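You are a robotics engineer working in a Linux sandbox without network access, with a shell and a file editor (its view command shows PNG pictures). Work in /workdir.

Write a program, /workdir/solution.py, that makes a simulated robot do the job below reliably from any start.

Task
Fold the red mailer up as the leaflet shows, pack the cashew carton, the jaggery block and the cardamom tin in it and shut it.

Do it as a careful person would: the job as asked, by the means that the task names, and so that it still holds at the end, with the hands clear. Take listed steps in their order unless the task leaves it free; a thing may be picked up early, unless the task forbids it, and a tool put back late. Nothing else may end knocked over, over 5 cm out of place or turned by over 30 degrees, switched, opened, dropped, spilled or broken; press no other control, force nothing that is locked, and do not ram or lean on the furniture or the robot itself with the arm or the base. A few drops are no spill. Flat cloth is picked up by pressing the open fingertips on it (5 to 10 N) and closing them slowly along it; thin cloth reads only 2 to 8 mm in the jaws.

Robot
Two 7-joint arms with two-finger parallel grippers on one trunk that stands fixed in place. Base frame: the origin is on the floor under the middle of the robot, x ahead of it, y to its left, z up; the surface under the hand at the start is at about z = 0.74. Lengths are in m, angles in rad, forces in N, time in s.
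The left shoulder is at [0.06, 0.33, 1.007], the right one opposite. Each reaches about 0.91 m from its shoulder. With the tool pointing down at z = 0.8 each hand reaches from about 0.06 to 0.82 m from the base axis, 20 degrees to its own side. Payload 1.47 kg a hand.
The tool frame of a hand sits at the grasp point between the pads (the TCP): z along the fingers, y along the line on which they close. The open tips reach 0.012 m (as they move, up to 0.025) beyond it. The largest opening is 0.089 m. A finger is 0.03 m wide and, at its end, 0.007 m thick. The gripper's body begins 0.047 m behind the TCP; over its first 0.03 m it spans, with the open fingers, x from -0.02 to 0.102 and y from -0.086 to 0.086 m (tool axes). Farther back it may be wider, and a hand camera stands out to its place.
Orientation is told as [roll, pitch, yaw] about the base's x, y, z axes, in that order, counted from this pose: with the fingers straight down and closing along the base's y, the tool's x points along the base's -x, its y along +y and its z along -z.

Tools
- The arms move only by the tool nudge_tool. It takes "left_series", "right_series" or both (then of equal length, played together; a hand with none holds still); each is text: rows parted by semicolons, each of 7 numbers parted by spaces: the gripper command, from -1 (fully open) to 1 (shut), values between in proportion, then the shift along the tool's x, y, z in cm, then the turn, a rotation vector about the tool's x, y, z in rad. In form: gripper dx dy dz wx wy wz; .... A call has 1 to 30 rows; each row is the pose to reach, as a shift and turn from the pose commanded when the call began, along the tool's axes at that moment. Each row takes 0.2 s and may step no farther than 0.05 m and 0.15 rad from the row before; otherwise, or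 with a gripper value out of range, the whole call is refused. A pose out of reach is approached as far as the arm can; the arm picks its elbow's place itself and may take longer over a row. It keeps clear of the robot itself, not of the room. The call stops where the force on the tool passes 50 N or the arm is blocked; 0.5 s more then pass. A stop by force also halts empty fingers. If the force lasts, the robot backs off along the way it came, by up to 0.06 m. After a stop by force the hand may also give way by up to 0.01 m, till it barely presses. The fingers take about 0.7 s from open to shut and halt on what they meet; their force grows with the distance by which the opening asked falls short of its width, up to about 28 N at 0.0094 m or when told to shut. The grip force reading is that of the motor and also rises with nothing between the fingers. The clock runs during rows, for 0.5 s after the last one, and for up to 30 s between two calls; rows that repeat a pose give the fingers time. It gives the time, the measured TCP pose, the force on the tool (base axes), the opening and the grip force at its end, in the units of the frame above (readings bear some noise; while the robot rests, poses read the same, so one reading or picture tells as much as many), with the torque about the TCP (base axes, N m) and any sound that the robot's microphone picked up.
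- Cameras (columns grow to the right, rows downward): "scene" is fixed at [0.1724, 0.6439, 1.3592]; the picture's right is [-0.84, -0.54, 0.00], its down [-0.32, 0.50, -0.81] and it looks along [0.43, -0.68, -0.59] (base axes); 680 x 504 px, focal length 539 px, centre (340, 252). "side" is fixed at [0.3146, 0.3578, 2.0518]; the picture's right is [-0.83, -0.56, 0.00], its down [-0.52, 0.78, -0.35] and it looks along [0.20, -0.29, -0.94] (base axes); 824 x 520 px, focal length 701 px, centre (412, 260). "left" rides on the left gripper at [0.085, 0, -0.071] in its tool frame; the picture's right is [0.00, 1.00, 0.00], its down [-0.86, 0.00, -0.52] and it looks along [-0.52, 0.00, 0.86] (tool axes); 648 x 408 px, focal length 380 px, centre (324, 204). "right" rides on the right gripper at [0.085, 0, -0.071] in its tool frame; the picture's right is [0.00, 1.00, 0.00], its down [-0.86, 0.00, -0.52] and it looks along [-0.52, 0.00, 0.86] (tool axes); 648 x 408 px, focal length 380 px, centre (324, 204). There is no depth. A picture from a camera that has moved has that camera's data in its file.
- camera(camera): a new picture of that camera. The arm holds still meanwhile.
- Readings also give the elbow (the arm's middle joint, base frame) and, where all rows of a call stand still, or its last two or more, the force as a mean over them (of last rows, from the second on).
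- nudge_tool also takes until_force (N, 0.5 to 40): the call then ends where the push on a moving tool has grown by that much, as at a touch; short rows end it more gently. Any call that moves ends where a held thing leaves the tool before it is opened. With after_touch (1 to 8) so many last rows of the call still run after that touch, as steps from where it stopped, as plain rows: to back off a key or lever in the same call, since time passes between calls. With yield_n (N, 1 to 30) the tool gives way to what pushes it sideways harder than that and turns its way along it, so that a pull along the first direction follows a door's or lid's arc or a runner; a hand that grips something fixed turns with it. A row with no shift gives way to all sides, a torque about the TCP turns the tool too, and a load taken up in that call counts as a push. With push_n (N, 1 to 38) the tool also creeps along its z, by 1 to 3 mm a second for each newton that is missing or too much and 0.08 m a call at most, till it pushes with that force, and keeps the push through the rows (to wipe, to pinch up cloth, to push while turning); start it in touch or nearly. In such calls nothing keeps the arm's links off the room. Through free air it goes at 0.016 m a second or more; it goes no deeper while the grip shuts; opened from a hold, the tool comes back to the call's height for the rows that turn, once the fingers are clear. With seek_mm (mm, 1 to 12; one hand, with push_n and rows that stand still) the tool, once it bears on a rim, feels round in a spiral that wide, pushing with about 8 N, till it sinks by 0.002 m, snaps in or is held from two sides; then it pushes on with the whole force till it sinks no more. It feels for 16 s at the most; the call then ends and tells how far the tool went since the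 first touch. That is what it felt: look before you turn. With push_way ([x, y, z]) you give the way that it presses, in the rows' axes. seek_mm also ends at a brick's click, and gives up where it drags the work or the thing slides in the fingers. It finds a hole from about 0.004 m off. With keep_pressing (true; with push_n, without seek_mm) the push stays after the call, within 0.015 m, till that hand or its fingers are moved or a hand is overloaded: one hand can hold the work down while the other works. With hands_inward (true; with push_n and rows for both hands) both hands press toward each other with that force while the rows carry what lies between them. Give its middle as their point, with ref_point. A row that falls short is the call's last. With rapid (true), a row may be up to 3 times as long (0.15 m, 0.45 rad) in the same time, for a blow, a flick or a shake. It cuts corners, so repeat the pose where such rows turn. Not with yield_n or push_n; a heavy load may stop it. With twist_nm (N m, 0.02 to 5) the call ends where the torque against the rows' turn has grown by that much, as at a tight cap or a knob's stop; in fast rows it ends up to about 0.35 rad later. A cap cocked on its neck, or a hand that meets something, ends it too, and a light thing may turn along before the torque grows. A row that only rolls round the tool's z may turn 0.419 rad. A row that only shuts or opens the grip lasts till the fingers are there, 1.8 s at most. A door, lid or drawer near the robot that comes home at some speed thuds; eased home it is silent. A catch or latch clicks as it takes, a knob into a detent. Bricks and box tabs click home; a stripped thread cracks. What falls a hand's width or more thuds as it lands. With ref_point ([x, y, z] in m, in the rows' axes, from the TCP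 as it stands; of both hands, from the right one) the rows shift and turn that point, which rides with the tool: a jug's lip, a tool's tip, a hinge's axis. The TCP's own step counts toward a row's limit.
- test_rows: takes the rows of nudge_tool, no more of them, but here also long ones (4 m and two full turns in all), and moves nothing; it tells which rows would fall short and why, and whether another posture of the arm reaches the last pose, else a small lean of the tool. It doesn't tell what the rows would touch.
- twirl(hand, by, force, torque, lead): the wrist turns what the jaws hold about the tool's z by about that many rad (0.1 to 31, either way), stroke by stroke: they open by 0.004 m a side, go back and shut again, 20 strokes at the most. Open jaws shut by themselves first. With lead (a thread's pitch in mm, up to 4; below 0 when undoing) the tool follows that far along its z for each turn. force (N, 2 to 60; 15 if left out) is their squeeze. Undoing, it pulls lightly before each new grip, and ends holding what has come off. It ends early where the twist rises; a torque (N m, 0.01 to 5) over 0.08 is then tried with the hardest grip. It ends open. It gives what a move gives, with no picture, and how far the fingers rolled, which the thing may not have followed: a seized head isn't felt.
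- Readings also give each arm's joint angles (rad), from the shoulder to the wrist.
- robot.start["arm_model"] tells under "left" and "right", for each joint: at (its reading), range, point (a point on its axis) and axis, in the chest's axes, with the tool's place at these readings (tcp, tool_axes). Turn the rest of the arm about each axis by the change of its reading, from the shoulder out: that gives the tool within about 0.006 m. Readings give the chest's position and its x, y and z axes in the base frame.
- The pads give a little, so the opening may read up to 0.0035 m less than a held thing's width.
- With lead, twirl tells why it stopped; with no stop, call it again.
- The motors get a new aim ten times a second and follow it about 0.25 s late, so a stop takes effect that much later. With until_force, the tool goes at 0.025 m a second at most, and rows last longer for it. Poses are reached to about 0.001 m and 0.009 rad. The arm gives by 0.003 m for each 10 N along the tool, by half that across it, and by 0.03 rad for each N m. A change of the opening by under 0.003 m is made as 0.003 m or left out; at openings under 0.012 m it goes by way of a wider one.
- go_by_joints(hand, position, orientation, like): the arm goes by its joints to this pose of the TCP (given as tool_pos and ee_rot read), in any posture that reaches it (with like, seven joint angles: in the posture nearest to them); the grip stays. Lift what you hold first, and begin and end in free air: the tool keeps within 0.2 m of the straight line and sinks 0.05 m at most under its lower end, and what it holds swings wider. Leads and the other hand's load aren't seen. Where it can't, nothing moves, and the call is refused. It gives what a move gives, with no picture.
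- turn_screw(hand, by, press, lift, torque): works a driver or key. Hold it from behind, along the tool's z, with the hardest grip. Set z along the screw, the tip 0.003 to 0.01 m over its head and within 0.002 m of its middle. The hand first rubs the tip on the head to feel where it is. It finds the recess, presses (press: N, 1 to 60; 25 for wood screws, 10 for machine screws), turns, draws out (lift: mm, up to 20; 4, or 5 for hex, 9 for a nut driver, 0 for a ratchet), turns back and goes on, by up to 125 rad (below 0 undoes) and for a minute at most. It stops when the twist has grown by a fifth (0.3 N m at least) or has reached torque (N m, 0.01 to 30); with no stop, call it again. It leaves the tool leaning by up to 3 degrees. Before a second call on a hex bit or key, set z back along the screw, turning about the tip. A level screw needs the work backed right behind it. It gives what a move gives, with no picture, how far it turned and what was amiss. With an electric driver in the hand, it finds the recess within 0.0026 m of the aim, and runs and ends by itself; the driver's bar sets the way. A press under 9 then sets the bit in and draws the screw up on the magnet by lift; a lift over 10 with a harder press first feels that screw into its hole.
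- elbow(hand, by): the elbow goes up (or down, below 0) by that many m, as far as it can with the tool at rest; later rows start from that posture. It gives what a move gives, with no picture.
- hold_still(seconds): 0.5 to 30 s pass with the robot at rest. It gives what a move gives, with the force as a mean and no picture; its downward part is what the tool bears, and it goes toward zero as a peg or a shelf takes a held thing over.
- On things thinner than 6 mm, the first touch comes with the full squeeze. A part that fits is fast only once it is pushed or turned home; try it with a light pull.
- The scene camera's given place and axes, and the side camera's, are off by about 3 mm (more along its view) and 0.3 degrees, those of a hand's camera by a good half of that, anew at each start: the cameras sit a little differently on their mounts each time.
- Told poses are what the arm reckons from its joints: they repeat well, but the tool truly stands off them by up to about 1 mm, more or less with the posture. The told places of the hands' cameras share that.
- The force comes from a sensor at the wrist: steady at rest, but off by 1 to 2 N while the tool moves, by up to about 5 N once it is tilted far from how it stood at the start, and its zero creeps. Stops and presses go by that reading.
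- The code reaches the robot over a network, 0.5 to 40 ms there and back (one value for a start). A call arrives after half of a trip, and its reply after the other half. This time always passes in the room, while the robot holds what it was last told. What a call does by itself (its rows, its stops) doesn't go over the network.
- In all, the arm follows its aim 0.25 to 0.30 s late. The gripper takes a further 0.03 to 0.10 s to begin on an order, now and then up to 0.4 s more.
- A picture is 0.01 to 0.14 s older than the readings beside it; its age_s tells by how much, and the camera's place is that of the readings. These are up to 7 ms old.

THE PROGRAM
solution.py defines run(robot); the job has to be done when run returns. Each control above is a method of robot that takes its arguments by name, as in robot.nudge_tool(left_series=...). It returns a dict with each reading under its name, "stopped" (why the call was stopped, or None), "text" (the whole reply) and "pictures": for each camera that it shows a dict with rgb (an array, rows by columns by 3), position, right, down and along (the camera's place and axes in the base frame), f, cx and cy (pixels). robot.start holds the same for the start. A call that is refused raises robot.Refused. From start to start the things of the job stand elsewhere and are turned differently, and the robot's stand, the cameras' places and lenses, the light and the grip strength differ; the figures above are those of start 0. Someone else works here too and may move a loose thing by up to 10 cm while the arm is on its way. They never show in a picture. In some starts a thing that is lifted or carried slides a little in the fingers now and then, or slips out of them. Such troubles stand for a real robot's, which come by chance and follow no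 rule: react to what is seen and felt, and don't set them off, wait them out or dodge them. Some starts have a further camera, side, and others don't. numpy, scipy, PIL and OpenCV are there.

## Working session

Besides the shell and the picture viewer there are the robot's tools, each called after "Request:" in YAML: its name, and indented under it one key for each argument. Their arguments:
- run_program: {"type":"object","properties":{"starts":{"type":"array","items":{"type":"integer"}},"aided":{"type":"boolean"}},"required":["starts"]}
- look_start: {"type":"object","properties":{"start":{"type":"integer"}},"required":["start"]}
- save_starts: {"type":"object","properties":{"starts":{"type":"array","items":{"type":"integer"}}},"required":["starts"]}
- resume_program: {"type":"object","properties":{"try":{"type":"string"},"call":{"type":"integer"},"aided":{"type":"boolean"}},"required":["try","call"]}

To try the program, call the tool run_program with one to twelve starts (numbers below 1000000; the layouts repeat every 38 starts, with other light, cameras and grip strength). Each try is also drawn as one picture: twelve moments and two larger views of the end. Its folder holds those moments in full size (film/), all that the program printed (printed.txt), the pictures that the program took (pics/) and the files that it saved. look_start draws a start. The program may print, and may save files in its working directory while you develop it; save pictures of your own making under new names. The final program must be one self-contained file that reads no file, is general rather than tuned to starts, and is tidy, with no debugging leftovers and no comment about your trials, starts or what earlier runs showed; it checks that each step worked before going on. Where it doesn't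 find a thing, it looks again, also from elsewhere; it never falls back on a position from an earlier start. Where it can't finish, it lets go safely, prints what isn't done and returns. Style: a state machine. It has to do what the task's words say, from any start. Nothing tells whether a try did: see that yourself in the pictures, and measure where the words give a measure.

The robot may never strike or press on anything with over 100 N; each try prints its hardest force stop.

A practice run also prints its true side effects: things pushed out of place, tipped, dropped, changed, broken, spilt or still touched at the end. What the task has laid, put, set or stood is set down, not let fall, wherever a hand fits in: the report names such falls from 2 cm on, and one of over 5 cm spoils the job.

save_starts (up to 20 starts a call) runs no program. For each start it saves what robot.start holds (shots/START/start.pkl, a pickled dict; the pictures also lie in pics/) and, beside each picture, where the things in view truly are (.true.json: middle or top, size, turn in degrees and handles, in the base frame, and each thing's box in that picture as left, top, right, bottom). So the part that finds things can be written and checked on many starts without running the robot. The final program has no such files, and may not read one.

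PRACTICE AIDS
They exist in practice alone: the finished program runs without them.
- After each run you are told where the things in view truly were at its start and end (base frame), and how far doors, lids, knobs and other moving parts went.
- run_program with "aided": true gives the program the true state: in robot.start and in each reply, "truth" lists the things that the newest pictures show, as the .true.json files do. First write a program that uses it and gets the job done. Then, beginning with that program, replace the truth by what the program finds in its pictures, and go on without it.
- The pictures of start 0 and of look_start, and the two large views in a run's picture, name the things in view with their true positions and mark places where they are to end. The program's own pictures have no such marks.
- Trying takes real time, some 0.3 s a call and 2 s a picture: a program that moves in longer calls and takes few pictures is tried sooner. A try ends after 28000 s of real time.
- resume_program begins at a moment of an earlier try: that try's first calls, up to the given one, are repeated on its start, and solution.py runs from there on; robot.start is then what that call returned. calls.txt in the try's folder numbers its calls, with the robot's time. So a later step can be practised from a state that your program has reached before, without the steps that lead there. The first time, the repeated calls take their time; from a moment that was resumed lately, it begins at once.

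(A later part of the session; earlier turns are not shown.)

Request:
run_program:
  starts: [50321,51348,52375,53402,54429,55456,56483,57510,58537,59564,60591,61618]

```text
start 50321: the program ran to its end; ended at 735 s after 407 calls; force stops 0; side effects: none; picture: runs/094_start50321/film.png
truly, at the start (base frame, m): red mailer middle [0.394, 0.206, 0.741], turned -105.0 degrees; cashew carton middle [0.575, -0.175, 0.758], turned -96.0 degrees; red mailer inside top [0.398, 0.205, 0.743], turned -105.0 degrees; jaggery block middle [0.48, -0.17, 0.758], turned -89.0 degrees; cardamom tin middle [0.67, -0.181, 0.758], turned -93.0 degrees; red mailer back wall middle [0.484, 0.183, 0.741], turned to -0.0 degrees (shut 90.0, open 0.0); red mailer left back ear middle [0.512, 0.296, 0.741], turned to 0.0 degrees (shut 90.0, open 0.0); red mailer lid middle [0.572, 0.16, 0.741], turned to -0.0 degrees (shut 90.0, open 0.0); red mailer left outer wall middle [0.426, 0.33, 0.741], turned to -0.0 degrees (shut 90.0, open 0.0); red mailer left lid wing middle [0.599, 0.264, 0.741], turned to 0.0 degrees (shut 90.0, open 0.0); red mailer left wall top middle [0.435, 0.366, 0.741], turned to 0.0 degrees (shut 90.0, open 0.0); red mailer right back ear middle [0.453, 0.071, 0.741], turned to 0.0 degrees (shut 90.0, open 0.0); red mailer right lid wing middle [0.546, 0.056, 0.741], turned to 0.0 degrees (shut 90.0, open 0.0); red mailer front wall middle [0.304, 0.229, 0.741], turned to 0.0 degrees (shut 90.0, open 0.0); red mailer left inner wall middle [0.444, 0.401, 0.741], turned to 0.0 degrees (shut 90.0, open 0.0); red mailer right outer wall middle [0.362, 0.083, 0.741], turned to -0.0 degrees (shut 90.0, open 0.0)
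truly, at the end (base frame, m): red mailer middle [0.565, 0.132, 0.741], turned -86.0 degrees; red mailer right wall top middle [0.571, 0.042, 0.81], turned to 86.3 degrees (shut 90.0, open 0.0); red mailer left wall top middle [0.559, 0.222, 0.809], turned to 92.9 degrees (shut 90.0, open 0.0); red mailer left lid wing middle [0.561, 0.215, 0.782], turned to 89.1 degrees (shut 90.0, open 0.0); red mailer right lid wing middle [0.572, 0.05, 0.782], turned to 89.1 degrees (shut 90.0, open 0.0); red mailer left outer wall middle [0.559, 0.226, 0.776], turned to 89.6 degrees (shut 90.0, open 0.0); red mailer right outer wall middle [0.571, 0.039, 0.776], turned to 89.6 degrees (shut 90.0, open 0.0); red mailer right inner wall middle [0.571, 0.046, 0.776], turned to 93.1 degrees (shut 90.0, open 0.0); red mailer left inner wall middle [0.56, 0.218, 0.776], turned to 86.5 degrees (shut 90.0, open 0.0); red mailer lid middle [0.566, 0.132, 0.807], turned to 91.5 degrees (shut 90.0, open 0.0); red mailer tuck flap middle [0.509, 0.129, 0.774], turned to 88.1 degrees (shut 90.0, open 0.0); red mailer front wall middle [0.506, 0.128, 0.775], turned to 89.4 degrees (shut 90.0, open 0.0); red mailer back wall middle [0.624, 0.136, 0.776], turned to 90.8 degrees (shut 90.0, open 0.0); goods board middle [0.575, -0.175, 0.744], turned -93.0 degrees; mailer leaflet middle [0.937, 0.109, 0.873], turned -88.0 degrees; blue napkin middle [0.692, 0.619, 0.754], its own corners [[0.714, 0.65, 0.741], [0.767, 0.598, 0.742], [0.74, 0.567, 0.749], [0.6, 0.702, 0.741]], 33% lying open
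truly, parts that move: red mailer back wall turns from 90 (shut) to 0 (open) degrees: -0 at the start, -0 to 91.1 on the way, 90.8 at the end; red mailer left back ear turns from 90 (shut) to 0 (open) degrees: 0 at the start, -6.7 to 149.4 on the way, 89.5 at the end; red mailer lid turns from 90 (shut) to 0 (open) degrees: -0 at the start, -4.3 to 91.5 on the way, 91.5 at the end; red mailer left outer wall turns from 90 (shut) to 0 (open) degrees: -0 at the start, -0 to 90.5 on the way, 89.6 at the end; red mailer left lid wing turns from 90 (shut) to 0 (open) degrees: 0 at the start, -0.4 to 96.8 on the way, 89.1 at the end; red mailer left wall top turns from 90 (shut) to 0 (open) degrees: 0 at the start, -2.9 to 94.1 on the way, 92.9 at the end; red mailer right back ear turns from 90 (shut) to 0 (open) degrees: 0 at the start, -6.7 to 147.5 on the way, 89.5 at the end; red mailer right lid wing turns from 90 (shut) to 0 (open) degrees: 0 at the start, 0 to 96.6 on the way, 89.1 at the end
The mailer is folded, packed and shut.

start 51348: the program ran to its end; ended at 848 s after 452 calls; force stops 0; side effects: none; picture: runs/094_start51348/film.png
truly, at the start (base frame, m): red mailer middle [0.433, 0.117, 0.741], turned -126.0 degrees; cashew carton middle [0.534, -0.223, 0.758], turned -72.0 degrees; red mailer inside top [0.436, 0.115, 0.743], turned -126.0 degrees; jaggery block middle [0.446, -0.257, 0.758], turned -65.0 degrees; cardamom tin middle [0.623, -0.189, 0.758], turned -69.0 degrees; red mailer left outer wall middle [0.507, 0.221, 0.741], turned to -0.0 degrees (shut 90.0, open 0.0); red mailer left front ear middle [0.426, 0.265, 0.741], turned to -0.0 degrees (shut 90.0, open 0.0); red mailer left wall top middle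 [0.529, 0.252, 0.741], turned to 0.0 degrees (shut 90.0, open 0.0); red mailer front wall middle [0.358, 0.171, 0.741], turned to 0.0 degrees (shut 90.0, open 0.0); red mailer left back ear middle [0.575, 0.159, 0.741], turned to 0.0 degrees (shut 90.0, open 0.0); red mailer back wall middle [0.509, 0.063, 0.741], turned to -0.0 degrees (shut 90.0, open 0.0); red mailer left inner wall middle [0.55, 0.281, 0.741], turned to 0.0 degrees (shut 90.0, open 0.0); red mailer right outer wall middle [0.359, 0.014, 0.741], turned to -0.0 degrees (shut 90.0, open 0.0); goods board middle [0.534, -0.223, 0.744], turned -69.0 degrees; red mailer left lid wing middle [0.646, 0.097, 0.741], turned to 0.0 degrees (shut 90.0, open 0.0); red mailer right front ear middle [0.291, 0.076, 0.741], turned to -0.0 degrees (shut 90.0, open 0.0)
truly, at the end (base frame, m): red mailer middle [0.563, 0.092, 0.741], turned -86.0 degrees; red mailer right wall top middle [0.569, 0.002, 0.81], turned to 87.7 degrees (shut 90.0, open 0.0); red mailer left wall top middle [0.557, 0.182, 0.81], turned to 89.2 degrees (shut 90.0, open 0.0); red mailer right lid wing middle [0.57, 0.01, 0.782], turned to 89.0 degrees (shut 90.0, open 0.0); red mailer left lid wing middle [0.559, 0.175, 0.782], turned to 89.1 degrees (shut 90.0, open 0.0); red mailer right outer wall middle [0.569, -0.001, 0.776], turned to 89.6 degrees (shut 90.0, open 0.0); red mailer left outer wall middle [0.557, 0.186, 0.776], turned to 89.6 degrees (shut 90.0, open 0.0); red mailer right inner wall middle [0.569, 0.006, 0.776], turned to 91.8 degrees (shut 90.0, open 0.0); red mailer left inner wall middle [0.557, 0.179, 0.776], turned to 90.2 degrees (shut 90.0, open 0.0); red mailer lid middle [0.564, 0.092, 0.807], turned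 to 91.5 degrees (shut 90.0, open 0.0); red mailer tuck flap middle [0.507, 0.089, 0.774], turned to 88.1 degrees (shut 90.0, open 0.0); red mailer front wall middle [0.504, 0.088, 0.775], turned to 89.4 degrees (shut 90.0, open 0.0); red mailer back wall middle [0.621, 0.096, 0.776], turned to 90.8 degrees (shut 90.0, open 0.0); goods board middle [0.534, -0.223, 0.744], turned -69.0 degrees; blue napkin middle [0.692, 0.519, 0.754], its own corners [[0.714, 0.55, 0.741], [0.767, 0.498, 0.742], [0.74, 0.467, 0.749], [0.6, 0.602, 0.741]], 33% lying open; mailer leaflet middle [0.954, 0.079, 0.873], turned -88.0 degrees
truly, parts that move: red mailer left outer wall turns from 90 (shut) to 0 (open) degrees: -0 at the start, -0 to 90.5 on the way, 89.6 at the end; red mailer left front ear turns from 90 (shut) to 0 (open) degrees: -0 at the start, -6.3 to 152.5 on the way, 89.5 at the end; red mailer left wall top turns from 90 (shut) to 0 (open) degrees: 0 at the start, -2.8 to 91.5 on the way, 89.2 at the end; red mailer front wall turns from 90 (shut) to 0 (open) degrees: 0 at the start, 0 to 138 on the way, 89.4 at the end; red mailer left back ear turns from 90 (shut) to 0 (open) degrees: 0 at the start, -6.8 to 147.9 on the way, 89.5 at the end; red mailer back wall turns from 90 (shut) to 0 (open) degrees: -0 at the start, -0 to 91.1 on the way, 90.8 at the end; red mailer left inner wall turns from 90 (shut) to 0 (open) degrees: 0 at the start, 0 to 140.5 on the way, 90.2 at the end; red mailer right outer wall turns from 90 (shut) to 0 (open) degrees: -0 at the start, -0.3 to 90.5 on the way, 89.6 at the end
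pack: what the hand held slipped out
The mailer is folded, packed and shut.

start 52375: the program ran to its end; ended at 763 s after 402 calls; force stops 0; side effects: none; picture: runs/094_start52375/film.png
truly, at the start (base frame, m): red mailer middle [0.511, 0.171, 0.741], turned -104.0 degrees; cashew carton middle [0.538, -0.137, 0.758], turned -69.0 degrees; red mailer inside top [0.514, 0.17, 0.743], turned -104.0 degrees; jaggery block middle [0.451, -0.176, 0.758], turned -62.0 degrees; cardamom tin middle [0.625, -0.098, 0.758], turned -66.0 degrees; red mailer front wall middle [0.421, 0.193, 0.741], turned to 0.0 degrees (shut 90.0, open 0.0); red mailer right front ear middle [0.393, 0.08, 0.741], turned to -0.0 degrees (shut 90.0, open 0.0); red mailer right outer wall middle [0.479, 0.047, 0.741], turned to -0.0 degrees (shut 90.0, open 0.0); red mailer left front ear middle [0.45, 0.306, 0.741], turned to -0.0 degrees (shut 90.0, open 0.0); red mailer right wall top middle [0.47, 0.011, 0.741], turned to 0.0 degrees (shut 90.0, open 0.0); red mailer back wall middle [0.601, 0.148, 0.741], turned to -0.0 degrees (shut 90.0, open 0.0); red mailer left outer wall middle [0.542, 0.294, 0.741], turned to -0.0 degrees (shut 90.0, open 0.0); goods board middle [0.538, -0.137, 0.744], turned -66.0 degrees; red mailer right back ear middle [0.571, 0.035, 0.741], turned to 0.0 degrees (shut 90.0, open 0.0); red mailer right inner wall middle [0.461, -0.025, 0.741], turned to 0.0 degrees (shut 90.0, open 0.0); red mailer left wall top middle [0.551, 0.331, 0.741], turned to 0.0 degrees (shut 90.0, open 0.0)
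truly, at the end (base frame, m): red mailer middle [0.561, 0.172, 0.741], turned -86.0 degrees; red mailer right wall top middle [0.568, 0.082, 0.81], turned to 85.7 degrees (shut 90.0, open 0.0); red mailer left wall top middle [0.554, 0.262, 0.809], turned to 92.0 degrees (shut 90.0, open 0.0); red mailer right lid wing middle [0.569, 0.09, 0.782], turned to 89.0 degrees (shut 90.0, open 0.0); red mailer left lid wing middle [0.556, 0.254, 0.782], turned to 89.1 degrees (shut 90.0, open 0.0); red mailer right outer wall middle [0.568, 0.078, 0.776], turned to 89.6 degrees (shut 90.0, open 0.0); red mailer left outer wall middle [0.554, 0.265, 0.776], turned to 89.6 degrees (shut 90.0, open 0.0); red mailer right inner wall middle [0.568, 0.086, 0.777], turned to 93.7 degrees (shut 90.0, open 0.0); red mailer left inner wall middle [0.554, 0.258, 0.776], turned to 87.4 degrees (shut 90.0, open 0.0); red mailer lid middle [0.561, 0.172, 0.807], turned to 91.5 degrees (shut 90.0, open 0.0); red mailer tuck flap middle [0.505, 0.167, 0.774], turned to 88.1 degrees (shut 90.0, open 0.0); red mailer front wall middle [0.502, 0.167, 0.775], turned to 89.4 degrees (shut 90.0, open 0.0); red mailer back wall middle [0.619, 0.176, 0.776], turned to 90.8 degrees (shut 90.0, open 0.0); goods board middle [0.538, -0.137, 0.744], turned -66.0 degrees; blue napkin middle [0.692, 0.619, 0.754], its own corners [[0.714, 0.65, 0.741], [0.767, 0.598, 0.742], [0.74, 0.567, 0.749], [0.6, 0.702, 0.741]], 33% lying open; mailer leaflet middle [0.94, 0.102, 0.873], turned -86.0 degrees
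truly, parts that move: red mailer front wall turns from 90 (shut) to 0 (open) degrees: 0 at the start, 0 to 137.9 on the way, 89.4 at the end; red mailer right front ear turns from 90 (shut) to 0 (open) degrees: -0 at the start, -6.2 to 156.5 on the way, 89.5 at the end; red mailer right outer wall turns from 90 (shut) to 0 (open) degrees: -0 at the start, -0.1 to 90.5 on the way, 89.6 at the end; red mailer left front ear turns from 90 (shut) to 0 (open) degrees: -0 at the start, -6.2 to 153.2 on the way, 89.5 at the end; red mailer right wall top turns from 90 (shut) to 0 (open) degrees: 0 at the start, -2.8 to 89.8 on the way, 85.7 at the end; red mailer back wall turns from 90 (shut) to 0 (open) degrees: -0 at the start, -0 to 91.1 on the way, 90.8 at the end; red mailer left outer wall turns from 90 (shut) to 0 (open) degrees: -0 at the start, -0 to 90.5 on the way, 89.6 at the end; red mailer right back ear turns from 90 (shut) to 0 (open) degrees: 0 at the start, -7.8 to 147.9 on the way, 89.5 at the end
The mailer is folded, packed and shut.

start 53402: the program ran to its end; ended at 744 s after 402 calls; force stops 0; side effects: none; picture: runs/094_start53402/film.png
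truly, at the start (base frame, m): red mailer middle [0.521, 0.172, 0.741], turned -111.0 degrees; cashew carton middle [0.573, -0.214, 0.758], turned 68.0 degrees; red mailer inside top [0.525, 0.171, 0.743], turned -111.0 degrees; jaggery block middle [0.663, -0.245, 0.758], turned 75.0 degrees; cardamom tin middle [0.483, -0.183, 0.758], turned 71.0 degrees; red mailer front wall middle [0.435, 0.206, 0.741], turned to 0.0 degrees (shut 90.0, open 0.0); red mailer right front ear middle [0.394, 0.097, 0.741], turned to -0.0 degrees (shut 90.0, open 0.0); red mailer right outer wall middle [0.475, 0.054, 0.741], turned to -0.0 degrees (shut 90.0, open 0.0); red mailer right wall top middle [0.462, 0.019, 0.741], turned to 0.0 degrees (shut 90.0, open 0.0); red mailer left front ear middle [0.478, 0.314, 0.741], turned to -0.0 degrees (shut 90.0, open 0.0); red mailer back wall middle [0.608, 0.139, 0.741], turned to -0.0 degrees (shut 90.0, open 0.0); red mailer right inner wall middle [0.448, -0.016, 0.741], turned to 0.0 degrees (shut 90.0, open 0.0); red mailer right back ear middle [0.565, 0.031, 0.741], turned to 0.0 degrees (shut 90.0, open 0.0); red mailer left outer wall middle [0.568, 0.291, 0.741], turned to -0.0 degrees (shut 90.0, open 0.0); goods board middle [0.573, -0.214, 0.744], turned 71.0 degrees; red mailer left wall top middle [0.581, 0.326, 0.741], turned to 0.0 degrees (shut 90.0, open 0.0)
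truly, at the end (base frame, m): red mailer right wall top middle [0.57, 0.03, 0.81], turned to 85.5 degrees (shut 90.0, open 0.0); red mailer left wall top middle [0.553, 0.209, 0.81], turned to 89.7 degrees (shut 90.0, open 0.0); red mailer right lid wing middle [0.57, 0.037, 0.782], turned to 89.1 degrees (shut 90.0, open 0.0); red mailer left lid wing middle [0.555, 0.202, 0.782], turned to 89.1 degrees (shut 90.0, open 0.0); red mailer right outer wall middle [0.57, 0.026, 0.776], turned to 89.6 degrees (shut 90.0, open 0.0); red mailer left outer wall middle [0.552, 0.213, 0.776], turned to 89.6 degrees (shut 90.0, open 0.0); red mailer right inner wall middle [0.569, 0.033, 0.777], turned to 93.8 degrees (shut 90.0, open 0.0); red mailer left inner wall middle [0.553, 0.205, 0.776], turned to 89.7 degrees (shut 90.0, open 0.0); red mailer lid middle [0.562, 0.119, 0.807], turned to 91.5 degrees (shut 90.0, open 0.0); red mailer tuck flap middle [0.505, 0.114, 0.774], turned to 88.1 degrees (shut 90.0, open 0.0); red mailer front wall middle [0.502, 0.114, 0.775], turned to 89.4 degrees (shut 90.0, open 0.0); red mailer back wall middle [0.62, 0.125, 0.776], turned to 90.8 degrees (shut 90.0, open 0.0); goods board middle [0.573, -0.214, 0.744], turned 71.0 degrees; blue napkin middle [0.742, 0.519, 0.754], its own corners [[0.764, 0.55, 0.741], [0.817, 0.498, 0.742], [0.79, 0.467, 0.749], [0.65, 0.602, 0.741]], 33% lying open; mailer leaflet middle [0.991, -0.048, 0.873], turned -82.0 degrees
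truly, parts that move: red mailer front wall turns from 90 (shut) to 0 (open) degrees: 0 at the start, 0 to 138.1 on the way, 89.4 at the end; red mailer right front ear turns from 90 (shut) to 0 (open) degrees: -0 at the start, -6.5 to 151.5 on the way, 89.5 at the end; red mailer right outer wall turns from 90 (shut) to 0 (open) degrees: -0 at the start, -0.2 to 90.4 on the way, 89.6 at the end; red mailer right wall top turns from 90 (shut) to 0 (open) degrees: 0 at the start, -2.5 to 90.2 on the way, 85.5 at the end; red mailer left front ear turns from 90 (shut) to 0 (open) degrees: -0 at the start, -6.5 to 152.8 on the way, 89.5 at the end; red mailer back wall turns from 90 (shut) to 0 (open) degrees: -0 at the start, -0 to 91.1 on the way, 90.8 at the end; red mailer right inner wall turns from 90 (shut) to 0 (open) degrees: 0 at the start, 0 to 140.7 on the way, 93.8 at the end; red mailer right back ear turns from 90 (shut) to 0 (open) degrees: 0 at the start, -6.9 to 151 on the way, 89.5 at the end
The mailer is folded, packed and shut.

start 54429: the program ran to its end; ended at 832 s after 428 calls; force stops 0; side effects: none; picture: runs/094_start54429/film.png
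truly, at the start (base frame, m): red mailer middle [0.579, 0.249, 0.741], turned -35.0 degrees; cashew carton middle [0.618, -0.158, 0.758], turned -80.0 degrees; red mailer inside top [0.581, 0.253, 0.743], turned -35.0 degrees; jaggery block middle [0.526, -0.179, 0.758], turned -73.0 degrees; cardamom tin middle [0.711, -0.137, 0.758], turned -77.0 degrees; folded red t-shirt middle [0.612, -0.569, 0.771], turned -89.0 degrees; folded teal t-shirt middle [0.615, -0.565, 0.75], turned -91.0 degrees; red mailer left front ear middle [0.431, 0.24, 0.741], turned to -0.0 degrees (shut 90.0, open 0.0); red mailer left wall top middle [0.443, 0.343, 0.741], turned to 0.0 degrees (shut 90.0, open 0.0); red mailer left outer wall middle [0.474, 0.322, 0.741], turned to -0.0 degrees (shut 90.0, open 0.0); red mailer left inner wall middle [0.413, 0.364, 0.741], turned to 0.0 degrees (shut 90.0, open 0.0); red mailer front wall middle [0.526, 0.173, 0.741], turned to 0.0 degrees (shut 90.0, open 0.0); red mailer left back ear middle [0.535, 0.391, 0.741], turned to 0.0 degrees (shut 90.0, open 0.0); red mailer back wall middle [0.632, 0.326, 0.741], turned to -0.0 degrees (shut 90.0, open 0.0); red mailer right front ear middle [0.622, 0.108, 0.741], turned to -0.0 degrees (shut 90.0, open 0.0)
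truly, at the end (base frame, m): red mailer middle [0.562, 0.131, 0.741], turned -86.0 degrees; red mailer right wall top middle [0.569, 0.041, 0.81], turned to 85.4 degrees (shut 90.0, open 0.0); red mailer left wall top middle [0.555, 0.221, 0.81], turned to 89.9 degrees (shut 90.0, open 0.0); red mailer right lid wing middle [0.569, 0.049, 0.782], turned to 89.1 degrees (shut 90.0, open 0.0); red mailer left lid wing middle [0.557, 0.214, 0.782], turned to 89.1 degrees (shut 90.0, open 0.0); red mailer right outer wall middle [0.569, 0.038, 0.776], turned to 89.6 degrees (shut 90.0, open 0.0); red mailer left outer wall middle [0.555, 0.225, 0.776], turned to 89.6 degrees (shut 90.0, open 0.0); red mailer right inner wall middle [0.568, 0.045, 0.777], turned to 94.0 degrees (shut 90.0, open 0.0); red mailer left inner wall middle [0.555, 0.217, 0.776], turned to 89.5 degrees (shut 90.0, open 0.0); red mailer lid middle [0.562, 0.131, 0.807], turned to 91.5 degrees (shut 90.0, open 0.0); red mailer tuck flap middle [0.506, 0.127, 0.774], turned to 88.1 degrees (shut 90.0, open 0.0); red mailer front wall middle [0.503, 0.127, 0.775], turned to 89.4 degrees (shut 90.0, open 0.0); red mailer back wall middle [0.62, 0.136, 0.776], turned to 90.8 degrees (shut 90.0, open 0.0); goods board middle [0.618, -0.158, 0.744], turned -77.0 degrees
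truly, parts that move: red mailer left front ear turns from 90 (shut) to 0 (open) degrees: -0 at the start, -3.3 to 152.2 on the way, 89.5 at the end; red mailer left wall top turns from 90 (shut) to 0 (open) degrees: 0 at the start, -2.8 to 91.4 on the way, 89.9 at the end; red mailer left outer wall turns from 90 (shut) to 0 (open) degrees: -0 at the start, -0 to 90.5 on the way, 89.6 at the end; red mailer left inner wall turns from 90 (shut) to 0 (open) degrees: 0 at the start, 0 to 140.5 on the way, 89.5 at the end; red mailer front wall turns from 90 (shut) to 0 (open) degrees: 0 at the start, 0 to 136.2 on the way, 89.4 at the end; red mailer left back ear turns from 90 (shut) to 0 (open) degrees: 0 at the start, -7.4 to 151.2 on the way, 89.5 at the end; red mailer back wall turns from 90 (shut) to 0 (open) degrees: -0 at the start, -0 to 91.1 on the way, 90.8 at the end; red mailer right front ear turns from 90 (shut) to 0 (open) degrees: -0 at the start, -3.3 to 152.7 on the way, 89.5 at the end
The mailer is folded, packed and shut.

start 55456: the program ran to its end; ended at 791 s after 418 calls; force stops 0; side effects: none; picture: runs/094_start55456/film.png
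truly, at the start (base frame, m): red mailer middle [0.511, 0.086, 0.741], turned -98.0 degrees; cashew carton middle [0.608, -0.342, 0.758], turned -81.0 degrees; red mailer inside top [0.515, 0.085, 0.743], turned -98.0 degrees; jaggery block middle [0.515, -0.361, 0.758], turned -74.0 degrees; cardamom tin middle [0.701, -0.322, 0.758], turned -78.0 degrees; red mailer front wall middle [0.419, 0.099, 0.741], turned to 0.0 degrees (shut 90.0, open 0.0); red mailer left front ear middle [0.437, 0.214, 0.741], turned to -0.0 degrees (shut 90.0, open 0.0); red mailer right front ear middle [0.403, -0.016, 0.741], turned to -0.0 degrees (shut 90.0, open 0.0); red mailer left outer wall middle [0.53, 0.212, 0.741], turned to -0.0 degrees (shut 90.0, open 0.0); red mailer right outer wall middle [0.492, -0.04, 0.741], turned to -0.0 degrees (shut 90.0, open 0.0); red mailer back wall middle [0.603, 0.072, 0.741], turned to -0.0 degrees (shut 90.0, open 0.0); red mailer left wall top middle [0.535, 0.249, 0.741], turned to 0.0 degrees (shut 90.0, open 0.0); red mailer left back ear middle [0.619, 0.187, 0.741], turned to 0.0 degrees (shut 90.0, open 0.0); red mailer right wall top middle [0.487, -0.077, 0.741], turned to 0.0 degrees (shut 90.0, open 0.0); red mailer left inner wall middle [0.541, 0.285, 0.741], turned to 0.0 degrees (shut 90.0, open 0.0); red mailer right back ear middle [0.585, -0.043, 0.741], turned to 0.0 degrees (shut 90.0, open 0.0)
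truly, at the end (base frame, m): red mailer middle [0.563, 0.081, 0.741], turned -85.0 degrees; red mailer left wall top middle [0.556, 0.171, 0.81], turned to 90.2 degrees (shut 90.0, open 0.0); red mailer right wall top middle [0.571, -0.009, 0.81], turned to 86.5 degrees (shut 90.0, open 0.0); red mailer left lid wing middle [0.558, 0.164, 0.782], turned to 89.1 degrees (shut 90.0, open 0.0); red mailer right lid wing middle [0.572, -0.001, 0.782], turned to 89.0 degrees (shut 90.0, open 0.0); red mailer right outer wall middle [0.571, -0.012, 0.776], turned to 89.6 degrees (shut 90.0, open 0.0); red mailer left outer wall middle [0.556, 0.175, 0.776], turned to 89.6 degrees (shut 90.0, open 0.0); red mailer right inner wall middle [0.57, -0.005, 0.776], turned to 93.0 degrees (shut 90.0, open 0.0); red mailer left inner wall middle [0.556, 0.167, 0.776], turned to 89.2 degrees (shut 90.0, open 0.0); red mailer lid middle [0.564, 0.081, 0.807], turned to 91.5 degrees (shut 90.0, open 0.0); red mailer tuck flap middle [0.507, 0.077, 0.774], turned to 88.1 degrees (shut 90.0, open 0.0); red mailer front wall middle [0.504, 0.076, 0.775], turned to 89.4 degrees (shut 90.0, open 0.0); red mailer back wall middle [0.622, 0.086, 0.776], turned to 90.8 degrees (shut 90.0, open 0.0); goods board middle [0.608, -0.342, 0.744], turned -78.0 degrees; blue napkin middle [0.742, 0.469, 0.754], its own corners [[0.764, 0.5, 0.741], [0.817, 0.448, 0.742], [0.79, 0.417, 0.749], [0.65, 0.552, 0.741]], 33% lying open; mailer leaflet middle [0.992, -0.019, 0.873], turned -99.0 degrees
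truly, parts that move: red mailer front wall turns from 90 (shut) to 0 (open) degrees: 0 at the start, 0 to 138.3 on the way, 89.4 at the end; red mailer left front ear turns from 90 (shut) to 0 (open) degrees: -0 at the start, -6.9 to 152.6 on the way, 89.5 at the end; red mailer right front ear turns from 90 (shut) to 0 (open) degrees: -0 at the start, -6.9 to 152.5 on the way, 89.5 at the end; red mailer left outer wall turns from 90 (shut) to 0 (open) degrees: -0 at the start, -0 to 90.5 on the way, 89.6 at the end; red mailer right outer wall turns from 90 (shut) to 0 (open) degrees: -0 at the start, -0.5 to 90.4 on the way, 89.6 at the end; red mailer back wall turns from 90 (shut) to 0 (open) degrees: -0 at the start, -0 to 91.1 on the way, 90.8 at the end; red mailer left wall top turns from 90 (shut) to 0 (open) degrees: 0 at the start, -2.9 to 91.3 on the way, 90.2 at the end; red mailer left back ear turns from 90 (shut) to 0 (open) degrees: 0 at the start, -7.7 to 146.6 on the way, 89.5 at the end
shut_lid: the lid is not down
The mailer is folded, packed and shut.

start 56483: the program ran to its end; ended at 812 s after 424 calls; force stops 1, the hardest at 50 N; side effects: none; picture: runs/094_start56483/film.png
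truly, at the start (base frame, m): red mailer middle [0.525, 0.183, 0.741], turned -116.0 degrees; cashew carton middle [0.679, -0.184, 0.758], turned 134.0 degrees; red mailer inside top [0.529, 0.181, 0.743], turned -116.0 degrees; jaggery block middle [0.743, -0.114, 0.758], turned 141.0 degrees; cardamom tin middle [0.615, -0.254, 0.758], turned 137.0 degrees; red mailer left back ear middle [0.658, 0.248, 0.741], turned to 0.0 degrees (shut 90.0, open 0.0); red mailer back wall middle [0.609, 0.143, 0.741], turned to -0.0 degrees (shut 90.0, open 0.0); red mailer left outer wall middle [0.581, 0.298, 0.741], turned to -0.0 degrees (shut 90.0, open 0.0); red mailer left wall top middle [0.597, 0.332, 0.741], turned to 0.0 degrees (shut 90.0, open 0.0); red mailer left lid wing middle [0.738, 0.199, 0.741], turned to 0.0 degrees (shut 90.0, open 0.0); red mailer lid middle [0.692, 0.103, 0.741], turned to -0.0 degrees (shut 90.0, open 0.0); red mailer left inner wall middle [0.613, 0.365, 0.741], turned to 0.0 degrees (shut 90.0, open 0.0); red mailer left front ear middle [0.493, 0.328, 0.741], turned to -0.0 degrees (shut 90.0, open 0.0); red mailer front wall middle [0.442, 0.223, 0.741], turned to 0.0 degrees (shut 90.0, open 0.0); red mailer right back ear middle [0.557, 0.039, 0.741], turned to 0.0 degrees (shut 90.0, open 0.0); red mailer right outer wall middle [0.47, 0.068, 0.741], turned to -0.0 degrees (shut 90.0, open 0.0)
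truly, at the end (base frame, m): red mailer right wall top middle [0.554, 0.029, 0.81], turned to 86.1 degrees (shut 90.0, open 0.0); red mailer left wall top middle [0.575, 0.208, 0.809], turned to 90.7 degrees (shut 90.0, open 0.0); red mailer right lid wing middle [0.556, 0.036, 0.782], turned to 89.1 degrees (shut 90.0, open 0.0); red mailer left lid wing middle [0.575, 0.2, 0.782], turned to 89.1 degrees (shut 90.0, open 0.0); red mailer right outer wall middle [0.553, 0.025, 0.776], turned to 89.6 degrees (shut 90.0, open 0.0); red mailer left outer wall middle [0.575, 0.211, 0.776], turned to 89.6 degrees (shut 90.0, open 0.0); red mailer right inner wall middle [0.554, 0.033, 0.776], turned to 93.3 degrees (shut 90.0, open 0.0); red mailer left inner wall middle [0.574, 0.204, 0.776], turned to 88.7 degrees (shut 90.0, open 0.0); red mailer lid middle [0.565, 0.118, 0.807], turned to 91.5 degrees (shut 90.0, open 0.0); red mailer tuck flap middle [0.508, 0.125, 0.774], turned to 88.1 degrees (shut 90.0, open 0.0); red mailer front wall middle [0.505, 0.125, 0.775], turned to 89.4 degrees (shut 90.0, open 0.0); red mailer back wall middle [0.622, 0.112, 0.776], turned to 90.8 degrees (shut 90.0, open 0.0); goods board middle [0.679, -0.184, 0.744], turned 137.0 degrees; blue napkin middle [0.742, 0.619, 0.754], its own corners [[0.764, 0.65, 0.741], [0.817, 0.598, 0.742], [0.79, 0.567, 0.749], [0.65, 0.702, 0.741]], 33% lying open; mailer leaflet middle [0.976, 0.071, 0.873], turned -98.0 degrees
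truly, parts that move: red mailer left back ear turns from 90 (shut) to 0 (open) degrees: 0 at the start, -7.1 to 149.6 on the way, 89.5 at the end; red mailer back wall turns from 90 (shut) to 0 (open) degrees: -0 at the start, -0 to 91.1 on the way, 90.8 at the end; red mailer left outer wall turns from 90 (shut) to 0 (open) degrees: -0 at the start, -0 to 90.5 on the way, 89.6 at the end; red mailer left wall top turns from 90 (shut) to 0 (open) degrees: 0 at the start, -2.9 to 91.9 on the way, 90.7 at the end; red mailer left lid wing turns from 90 (shut) to 0 (open) degrees: 0 at the start, -0.1 to 98.4 on the way, 89.1 at the end; red mailer lid turns from 90 (shut) to 0 (open) degrees: -0 at the start, -6 to 91.5 on the way, 91.5 at the end; red mailer left inner wall turns from 90 (shut) to 0 (open) degrees: 0 at the start, 0 to 140.1 on the way, 88.7 at the end; red mailer left front ear turns from 90 (shut) to 0 (open) degrees: -0 at the start, -7.1 to 152.7 on the way, 89.5 at the end
raise_right_wall: stopped in row 5 (left hand): the force on the tool passed its limit at 50 N (the readings are from after the stop); the commanded pose is now the measured one
The mailer is folded, packed and shut.

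start 57510: the program ran to its end; ended at 916 s after 495 calls; force stops 0; side effects: none; picture: runs/094_start57510/film.png
truly, at the start (base frame, m): red mailer middle [0.552, 0.215, 0.741], turned -97.0 degrees; cashew carton middle [0.683, -0.138, 0.758], turned -16.0 degrees; red mailer inside top [0.556, 0.214, 0.743], turned -97.0 degrees; jaggery block middle [0.662, -0.23, 0.758], turned -9.0 degrees; cardamom tin middle [0.704, -0.045, 0.758], turned -13.0 degrees; goods board middle [0.683, -0.138, 0.744], turned -13.0 degrees; red mailer right inner wall middle [0.529, 0.015, 0.741], turned to 0.0 degrees (shut 90.0, open 0.0); red mailer front wall middle [0.46, 0.225, 0.741], turned to 0.0 degrees (shut 90.0, open 0.0); red mailer right wall top middle [0.533, 0.051, 0.741], turned to 0.0 degrees (shut 90.0, open 0.0); red mailer left front ear middle [0.474, 0.341, 0.741], turned to -0.0 degrees (shut 90.0, open 0.0); red mailer right front ear middle [0.447, 0.11, 0.741], turned to -0.0 degrees (shut 90.0, open 0.0); red mailer right outer wall middle [0.537, 0.088, 0.741], turned to -0.0 degrees (shut 90.0, open 0.0); red mailer left outer wall middle [0.566, 0.342, 0.741], turned to -0.0 degrees (shut 90.0, open 0.0); red mailer right back ear middle [0.63, 0.089, 0.741], turned to 0.0 degrees (shut 90.0, open 0.0); red mailer left wall top middle [0.57, 0.379, 0.741], turned to 0.0 degrees (shut 90.0, open 0.0); red mailer back wall middle [0.644, 0.204, 0.741], turned to -0.0 degrees (shut 90.0, open 0.0)
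truly, at the end (base frame, m): red mailer left wall top middle [0.56, 0.26, 0.809], turned to 91.2 degrees (shut 90.0, open 0.0); red mailer right wall top middle [0.571, 0.08, 0.81], turned to 87.0 degrees (shut 90.0, open 0.0); red mailer left lid wing middle [0.562, 0.252, 0.782], turned to 89.1 degrees (shut 90.0, open 0.0); red mailer right lid wing middle [0.572, 0.088, 0.782], turned to 89.0 degrees (shut 90.0, open 0.0); red mailer left outer wall middle [0.56, 0.263, 0.776], turned to 89.6 degrees (shut 90.0, open 0.0); red mailer right outer wall middle [0.571, 0.077, 0.776], turned to 89.6 degrees (shut 90.0, open 0.0); red mailer left inner wall middle [0.561, 0.256, 0.776], turned to 88.3 degrees (shut 90.0, open 0.0); red mailer right inner wall middle [0.571, 0.084, 0.776], turned to 92.5 degrees (shut 90.0, open 0.0); red mailer lid middle [0.566, 0.17, 0.807], turned to 91.5 degrees (shut 90.0, open 0.0); red mailer tuck flap middle [0.51, 0.167, 0.774], turned to 88.1 degrees (shut 90.0, open 0.0); red mailer front wall middle [0.507, 0.166, 0.775], turned to 89.3 degrees (shut 90.0, open 0.0); red mailer back wall middle [0.624, 0.173, 0.776], turned to 90.8 degrees (shut 90.0, open 0.0); goods board middle [0.683, -0.138, 0.744], turned -13.0 degrees; blue napkin middle [0.743, 0.619, 0.754], its own corners [[0.764, 0.649, 0.741], [0.818, 0.597, 0.742], [0.79, 0.567, 0.749], [0.651, 0.701, 0.741]], 33% lying open; mailer leaflet middle [0.987, 0.131, 0.873], turned -89.0 degrees
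truly, parts that move: red mailer right inner wall turns from 90 (shut) to 0 (open) degrees: 0 at the start, 0 to 140 on the way, 92.5 at the end; red mailer front wall turns from 90 (shut) to 0 (open) degrees: 0 at the start, 0 to 137.5 on the way, 89.3 at the end; red mailer right wall top turns from 90 (shut) to 0 (open) degrees: 0 at the start, -2.7 to 92.8 on the way, 87 at the end; red mailer left front ear turns from 90 (shut) to 0 (open) degrees: -0 at the start, -5.4 to 153.3 on the way, 89.5 at the end; red mailer right front ear turns from 90 (shut) to 0 (open) degrees: -0 at the start, -5.4 to 152.4 on the way, 89.5 at the end; red mailer right outer wall turns from 90 (shut) to 0 (open) degrees: -0 at the start, -0.4 to 90.5 on the way, 89.6 at the end; red mailer left outer wall turns from 90 (shut) to 0 (open) degrees: -0 at the start, -0 to 90.5 on the way, 89.6 at the end; red mailer right back ear turns from 90 (shut) to 0 (open) degrees: 0 at the start, -8.4 to 149.1 on the way, 89.5 at the end
pack: what the hand held slipped out
tuck_in: the tuck flap has not gone in
shut_lid: the lid is not down
The mailer is folded, packed and shut.

start 58537: the program ran to its end; ended at 769 s after 420 calls; force stops 0; side effects: none; picture: runs/094_start58537/film.png
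truly, at the start (base frame, m): red mailer middle [0.52, 0.193, 0.741], turned -111.0 degrees; cashew carton middle [0.608, -0.226, 0.758], turned -97.0 degrees; red mailer inside top [0.523, 0.192, 0.743], turned -111.0 degrees; jaggery block middle [0.513, -0.219, 0.758], turned -90.0 degrees; cardamom tin middle [0.703, -0.234, 0.758], turned -94.0 degrees; red mailer front wall middle [0.433, 0.226, 0.741], turned to 0.0 degrees (shut 90.0, open 0.0); red mailer left front ear middle [0.475, 0.334, 0.741], turned to -0.0 degrees (shut 90.0, open 0.0); red mailer left outer wall middle [0.565, 0.312, 0.741], turned to -0.0 degrees (shut 90.0, open 0.0); red mailer back wall middle [0.607, 0.16, 0.741], turned to -0.0 degrees (shut 90.0, open 0.0); red mailer right front ear middle [0.393, 0.117, 0.741], turned to -0.0 degrees (shut 90.0, open 0.0); red mailer left wall top middle [0.578, 0.347, 0.741], turned to 0.0 degrees (shut 90.0, open 0.0); red mailer right outer wall middle [0.474, 0.074, 0.741], turned to -0.0 degrees (shut 90.0, open 0.0); red mailer left back ear middle [0.647, 0.269, 0.741], turned to 0.0 degrees (shut 90.0, open 0.0); red mailer left inner wall middle [0.591, 0.382, 0.741], turned to 0.0 degrees (shut 90.0, open 0.0); red mailer right wall top middle [0.461, 0.039, 0.741], turned to 0.0 degrees (shut 90.0, open 0.0); red mailer right back ear middle [0.564, 0.052, 0.741], turned to 0.0 degrees (shut 90.0, open 0.0)
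truly, at the end (base frame, m): red mailer middle [0.566, 0.078, 0.741], turned -86.0 degrees; red mailer right wall top middle [0.573, -0.012, 0.81], turned to 84.6 degrees (shut 90.0, open 0.0); red mailer left wall top middle [0.56, 0.168, 0.809], turned to 90.8 degrees (shut 90.0, open 0.0); red mailer left lid wing middle [0.562, 0.16, 0.782], turned to 89.1 degrees (shut 90.0, open 0.0); red mailer right lid wing middle [0.574, -0.004, 0.782], turned to 89.1 degrees (shut 90.0, open 0.0); red mailer left outer wall middle [0.56, 0.172, 0.776], turned to 89.6 degrees (shut 90.0, open 0.0); red mailer right outer wall middle [0.573, -0.015, 0.776], turned to 89.6 degrees (shut 90.0, open 0.0); red mailer right inner wall middle [0.573, -0.008, 0.777], turned to 94.8 degrees (shut 90.0, open 0.0); red mailer left inner wall middle [0.56, 0.164, 0.776], turned to 88.6 degrees (shut 90.0, open 0.0); red mailer lid middle [0.567, 0.078, 0.807], turned to 91.5 degrees (shut 90.0, open 0.0); red mailer tuck flap middle [0.51, 0.074, 0.774], turned to 88.1 degrees (shut 90.0, open 0.0); red mailer front wall middle [0.507, 0.074, 0.775], turned to 89.4 degrees (shut 90.0, open 0.0); red mailer back wall middle [0.625, 0.082, 0.776], turned to 90.8 degrees (shut 90.0, open 0.0); goods board middle [0.608, -0.226, 0.744], turned -94.0 degrees
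truly, parts that move: red mailer front wall turns from 90 (shut) to 0 (open) degrees: 0 at the start, 0 to 137.9 on the way, 89.4 at the end; red mailer left front ear turns from 90 (shut) to 0 (open) degrees: -0 at the start, -6.1 to 152.5 on the way, 89.5 at the end; red mailer left outer wall turns from 90 (shut) to 0 (open) degrees: -0 at the start, -0 to 90.5 on the way, 89.6 at the end; red mailer back wall turns from 90 (shut) to 0 (open) degrees: -0 at the start, -0 to 91.1 on the way, 90.8 at the end; red mailer right front ear turns from 90 (shut) to 0 (open) degrees: -0 at the start, -6.1 to 152.1 on the way, 89.5 at the end; red mailer left wall top turns from 90 (shut) to 0 (open) degrees: 0 at the start, -2.8 to 93.1 on the way, 90.8 at the end; red mailer right outer wall turns from 90 (shut) to 0 (open) degrees: -0 at the start, -0 to 90.5 on the way, 89.6 at the end; red mailer left back ear turns from 90 (shut) to 0 (open) degrees: 0 at the start, -0.3 to 145.6 on the way, 89.5 at the end
The mailer is folded, packed and shut.

start 59564: the program ran to its end; ended at 728 s after 396 calls; force stops 0; side effects: none; picture: runs/094_start59564/film.png
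truly, at the start (base frame, m): red mailer middle [0.506, 0.081, 0.741], turned -89.0 degrees; cashew carton middle [0.507, -0.341, 0.758], turned -28.0 degrees; red mailer inside top [0.51, 0.081, 0.743], turned -89.0 degrees; jaggery block middle [0.466, -0.427, 0.758], turned -21.0 degrees; cardamom tin middle [0.548, -0.255, 0.758], turned -25.0 degrees; red mailer front wall middle [0.413, 0.079, 0.741], turned to 0.0 degrees (shut 90.0, open 0.0); red mailer right front ear middle [0.417, -0.037, 0.741], turned to -0.0 degrees (shut 90.0, open 0.0); red mailer right outer wall middle [0.509, -0.046, 0.741], turned to -0.0 degrees (shut 90.0, open 0.0); red mailer right wall top middle [0.51, -0.084, 0.741], turned to 0.0 degrees (shut 90.0, open 0.0); red mailer back wall middle [0.599, 0.083, 0.741], turned to -0.0 degrees (shut 90.0, open 0.0); red mailer right back ear middle [0.6, -0.033, 0.741], turned to 0.0 degrees (shut 90.0, open 0.0); red mailer right inner wall middle [0.511, -0.12, 0.741], turned to 0.0 degrees (shut 90.0, open 0.0); red mailer left front ear middle [0.411, 0.195, 0.741], turned to -0.0 degrees (shut 90.0, open 0.0); red mailer left outer wall middle [0.503, 0.209, 0.741], turned to -0.0 degrees (shut 90.0, open 0.0); red mailer left back ear middle [0.595, 0.2, 0.741], turned to 0.0 degrees (shut 90.0, open 0.0); red mailer left wall top middle [0.502, 0.246, 0.741], turned to 0.0 degrees (shut 90.0, open 0.0)
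truly, at the end (base frame, m): red mailer middle [0.564, 0.085, 0.741], turned -86.0 degrees; red mailer right wall top middle [0.571, -0.005, 0.81], turned to 85.7 degrees (shut 90.0, open 0.0); red mailer left wall top middle [0.557, 0.175, 0.81], turned to 88.0 degrees (shut 90.0, open 0.0); red mailer left lid wing middle [0.559, 0.167, 0.782], turned to 89.1 degrees (shut 90.0, open 0.0); red mailer right lid wing middle [0.572, 0.003, 0.782], turned to 89.1 degrees (shut 90.0, open 0.0); red mailer left outer wall middle [0.557, 0.178, 0.776], turned to 89.6 degrees (shut 90.0, open 0.0); red mailer right outer wall middle [0.571, -0.008, 0.776], turned to 89.6 degrees (shut 90.0, open 0.0); red mailer right inner wall middle [0.571, -0.001, 0.777], turned to 93.7 degrees (shut 90.0, open 0.0); red mailer left inner wall middle [0.557, 0.171, 0.776], turned to 91.4 degrees (shut 90.0, open 0.0); red mailer lid middle [0.565, 0.085, 0.807], turned to 91.5 degrees (shut 90.0, open 0.0); red mailer tuck flap middle [0.508, 0.08, 0.774], turned to 88.1 degrees (shut 90.0, open 0.0); red mailer front wall middle [0.505, 0.08, 0.775], turned to 89.4 degrees (shut 90.0, open 0.0); red mailer back wall middle [0.622, 0.089, 0.776], turned to 90.8 degrees (shut 90.0, open 0.0); goods board middle [0.507, -0.341, 0.744], turned -25.0 degrees; blue napkin middle [0.742, 0.469, 0.754], its own corners [[0.764, 0.5, 0.741], [0.817, 0.448, 0.742], [0.79, 0.417, 0.749], [0.65, 0.552, 0.741]], 33% lying open; mailer leaflet middle [1.009, -0.036, 0.873], turned -88.0 degrees
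truly, parts that move: red mailer front wall turns from 90 (shut) to 0 (open) degrees: 0 at the start, 0 to 138.4 on the way, 89.4 at the end; red mailer right front ear turns from 90 (shut) to 0 (open) degrees: -0 at the start, -7.1 to 152.7 on the way, 89.5 at the end; red mailer right outer wall turns from 90 (shut) to 0 (open) degrees: -0 at the start, -0.3 to 90.5 on the way, 89.6 at the end; red mailer right wall top turns from 90 (shut) to 0 (open) degrees: 0 at the start, -2.8 to 89.9 on the way, 85.7 at the end; red mailer back wall turns from 90 (shut) to 0 (open) degrees: -0 at the start, -0 to 91.1 on the way, 90.8 at the end; red mailer right back ear turns from 90 (shut) to 0 (open) degrees: 0 at the start, -8 to 149.9 on the way, 89.5 at the end; red mailer right inner wall turns from 90 (shut) to 0 (open) degrees: 0 at the start, 0 to 140.2 on the way, 93.7 at the end; red mailer left front ear turns from 90 (shut) to 0 (open) degrees: -0 at the start, -7.1 to 151.6 on the way, 89.5 at the end
The mailer is folded, packed and shut.

start 60591: the program ran to its end; ended at 825 s after 446 calls; force stops 0; side effects: none; picture: runs/094_start60591/film.png
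truly, at the start (base frame, m): red mailer middle [0.563, 0.185, 0.741], turned -89.0 degrees; cashew carton middle [0.741, -0.207, 0.758], turned -87.0 degrees; red mailer inside top [0.567, 0.185, 0.743], turned -89.0 degrees; jaggery block middle [0.647, -0.216, 0.758], turned -80.0 degrees; cardamom tin middle [0.836, -0.197, 0.758], turned -84.0 degrees; folded red t-shirt middle [0.612, -0.569, 0.771], turned -89.0 degrees; red mailer front wall middle [0.47, 0.183, 0.741], turned to 0.0 degrees (shut 90.0, open 0.0); red mailer left front ear middle [0.468, 0.299, 0.741], turned to -0.0 degrees (shut 90.0, open 0.0); folded teal t-shirt middle [0.615, -0.564, 0.75], turned -91.0 degrees; red mailer right front ear middle [0.474, 0.067, 0.741], turned to -0.0 degrees (shut 90.0, open 0.0); red mailer left outer wall middle [0.56, 0.313, 0.741], turned to -0.0 degrees (shut 90.0, open 0.0); red mailer right outer wall middle [0.566, 0.058, 0.741], turned to -0.0 degrees (shut 90.0, open 0.0); red mailer left wall top middle [0.559, 0.35, 0.741], turned to 0.0 degrees (shut 90.0, open 0.0); red mailer right wall top middle [0.567, 0.02, 0.741], turned to 0.0 degrees (shut 90.0, open 0.0); red mailer back wall middle [0.656, 0.188, 0.741], turned to -0.0 degrees (shut 90.0, open 0.0); red mailer left inner wall middle [0.558, 0.387, 0.741], turned to 0.0 degrees (shut 90.0, open 0.0)
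truly, at the end (base frame, m): red mailer middle [0.565, 0.083, 0.741], turned -86.0 degrees; red mailer right wall top middle [0.572, -0.007, 0.81], turned to 89.2 degrees (shut 90.0, open 0.0); red mailer left wall top middle [0.558, 0.173, 0.81], turned to 89.7 degrees (shut 90.0, open 0.0); red mailer right lid wing middle [0.573, 0.0, 0.782], turned to 88.9 degrees (shut 90.0, open 0.0); red mailer left lid wing middle [0.56, 0.165, 0.782], turned to 89.1 degrees (shut 90.0, open 0.0); red mailer right outer wall middle [0.572, -0.011, 0.776], turned to 89.6 degrees (shut 90.0, open 0.0); red mailer left outer wall middle [0.558, 0.176, 0.776], turned to 89.6 degrees (shut 90.0, open 0.0); red mailer right inner wall middle [0.572, -0.004, 0.776], turned to 90.5 degrees (shut 90.0, open 0.0); red mailer left inner wall middle [0.559, 0.169, 0.776], turned to 89.7 degrees (shut 90.0, open 0.0); red mailer lid middle [0.566, 0.083, 0.807], turned to 91.5 degrees (shut 90.0, open 0.0); red mailer tuck flap middle [0.509, 0.078, 0.774], turned to 88.1 degrees (shut 90.0, open 0.0); red mailer front wall middle [0.506, 0.078, 0.775], turned to 89.4 degrees (shut 90.0, open 0.0); red mailer back wall middle [0.624, 0.087, 0.776], turned to 90.8 degrees (shut 90.0, open 0.0); goods board middle [0.741, -0.207, 0.744], turned -84.0 degrees
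truly, parts that move: red mailer front wall turns from 90 (shut) to 0 (open) degrees: 0 at the start, 0 to 138.1 on the way, 89.4 at the end; red mailer left front ear turns from 90 (shut) to 0 (open) degrees: -0 at the start, -6.5 to 152.7 on the way, 89.5 at the end; red mailer right front ear turns from 90 (shut) to 0 (open) degrees: -0 at the start, -6.5 to 152.8 on the way, 89.5 at the end; red mailer left outer wall turns from 90 (shut) to 0 (open) degrees: -0 at the start, -0 to 90.5 on the way, 89.6 at the end; red mailer right outer wall turns from 90 (shut) to 0 (open) degrees: -0 at the start, -0.4 to 90.4 on the way, 89.6 at the end; red mailer left wall top turns from 90 (shut) to 0 (open) degrees: 0 at the start, -2.8 to 91.5 on the way, 89.7 at the end; red mailer right wall top turns from 90 (shut) to 0 (open) degrees: 0 at the start, -2.5 to 93.6 on the way, 89.2 at the end; red mailer back wall turns from 90 (shut) to 0 (open) degrees: -0 at the start, -0 to 91.1 on the way, 90.8 at the end
The mailer is folded, packed and shut.

start 61618: the program ran to its end; ended at 997 s after 536 calls; force stops 0; side effects: none; picture: runs/094_start61618/film.png
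truly, at the start (base frame, m): red mailer middle [0.564, 0.194, 0.741], turned -111.0 degrees; cashew carton middle [0.696, -0.124, 0.758], turned -79.0 degrees; red mailer inside top [0.568, 0.193, 0.743], turned -111.0 degrees; jaggery block middle [0.604, -0.146, 0.758], turned -72.0 degrees; cardamom tin middle [0.789, -0.102, 0.758], turned -76.0 degrees; red mailer left front ear middle [0.52, 0.336, 0.741], turned to -0.0 degrees (shut 90.0, open 0.0); red mailer left outer wall middle [0.609, 0.313, 0.741], turned to -0.0 degrees (shut 90.0, open 0.0); red mailer left wall top middle [0.623, 0.348, 0.741], turned to 0.0 degrees (shut 90.0, open 0.0); red mailer front wall middle [0.477, 0.227, 0.741], turned to 0.0 degrees (shut 90.0, open 0.0); red mailer left inner wall middle [0.636, 0.383, 0.741], turned to 0.0 degrees (shut 90.0, open 0.0); red mailer left back ear middle [0.691, 0.27, 0.741], turned to 0.0 degrees (shut 90.0, open 0.0); red mailer right inner wall middle [0.492, 0.006, 0.741], turned to 0.0 degrees (shut 90.0, open 0.0); red mailer back wall middle [0.651, 0.161, 0.741], turned to -0.0 degrees (shut 90.0, open 0.0); red mailer right wall top middle [0.505, 0.04, 0.741], turned to 0.0 degrees (shut 90.0, open 0.0); red mailer right front ear middle [0.437, 0.118, 0.741], turned to -0.0 degrees (shut 90.0, open 0.0); red mailer right outer wall middle [0.519, 0.075, 0.741], turned to -0.0 degrees (shut 90.0, open 0.0)
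truly, at the end (base frame, m): red mailer right wall top middle [0.572, 0.06, 0.81], turned to 85.2 degrees (shut 90.0, open 0.0); red mailer left wall top middle [0.559, 0.24, 0.81], turned to 89.8 degrees (shut 90.0, open 0.0); red mailer right lid wing middle [0.573, 0.068, 0.782], turned to 89.1 degrees (shut 90.0, open 0.0); red mailer left lid wing middle [0.56, 0.233, 0.782], turned to 89.1 degrees (shut 90.0, open 0.0); red mailer right outer wall middle [0.572, 0.057, 0.776], turned to 89.6 degrees (shut 90.0, open 0.0); red mailer left outer wall middle [0.558, 0.244, 0.776], turned to 89.6 degrees (shut 90.0, open 0.0); red mailer right inner wall middle [0.572, 0.064, 0.777], turned to 94.2 degrees (shut 90.0, open 0.0); red mailer left inner wall middle [0.559, 0.237, 0.776], turned to 89.6 degrees (shut 90.0, open 0.0); red mailer lid middle [0.566, 0.15, 0.807], turned to 91.5 degrees (shut 90.0, open 0.0); red mailer tuck flap middle [0.509, 0.146, 0.774], turned to 88.1 degrees (shut 90.0, open 0.0); red mailer front wall middle [0.506, 0.146, 0.775], turned to 89.4 degrees (shut 90.0, open 0.0); red mailer back wall middle [0.624, 0.155, 0.776], turned to 90.8 degrees (shut 90.0, open 0.0); goods board middle [0.696, -0.124, 0.744], turned -76.0 degrees; blue napkin middle [0.793, 0.619, 0.754], its own corners [[0.814, 0.649, 0.741], [0.868, 0.597, 0.742], [0.84, 0.567, 0.749], [0.701, 0.701, 0.741]], 33% lying open
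truly, parts that move: red mailer left front ear turns from 90 (shut) to 0 (open) degrees: -0 at the start, -5.7 to 152.7 on the way, 89.5 at the end; red mailer left outer wall turns from 90 (shut) to 0 (open) degrees: -0 at the start, -0 to 90.5 on the way, 89.6 at the end; red mailer left wall top turns from 90 (shut) to 0 (open) degrees: 0 at the start, -2.9 to 91 on the way, 89.8 at the end; red mailer front wall turns from 90 (shut) to 0 (open) degrees: 0 at the start, 0 to 137.7 on the way, 89.4 at the end; red mailer left inner wall turns from 90 (shut) to 0 (open) degrees: 0 at the start, 0 to 140.3 on the way, 89.6 at the end; red mailer left back ear turns from 90 (shut) to 0 (open) degrees: 0 at the start, -6.7 to 149.5 on the way, 89.5 at the end; red mailer right inner wall turns from 90 (shut) to 0 (open) degrees: 0 at the start, 0 to 139.9 on the way, 94.2 at the end; red mailer back wall turns from 90 (shut) to 0 (open) degrees: -0 at the start, -0 to 91.1 on the way, 90.8 at the end
raise_back: the back wall does not come off the table
pack: what the hand held slipped out
The mailer is folded, packed and shut.
```

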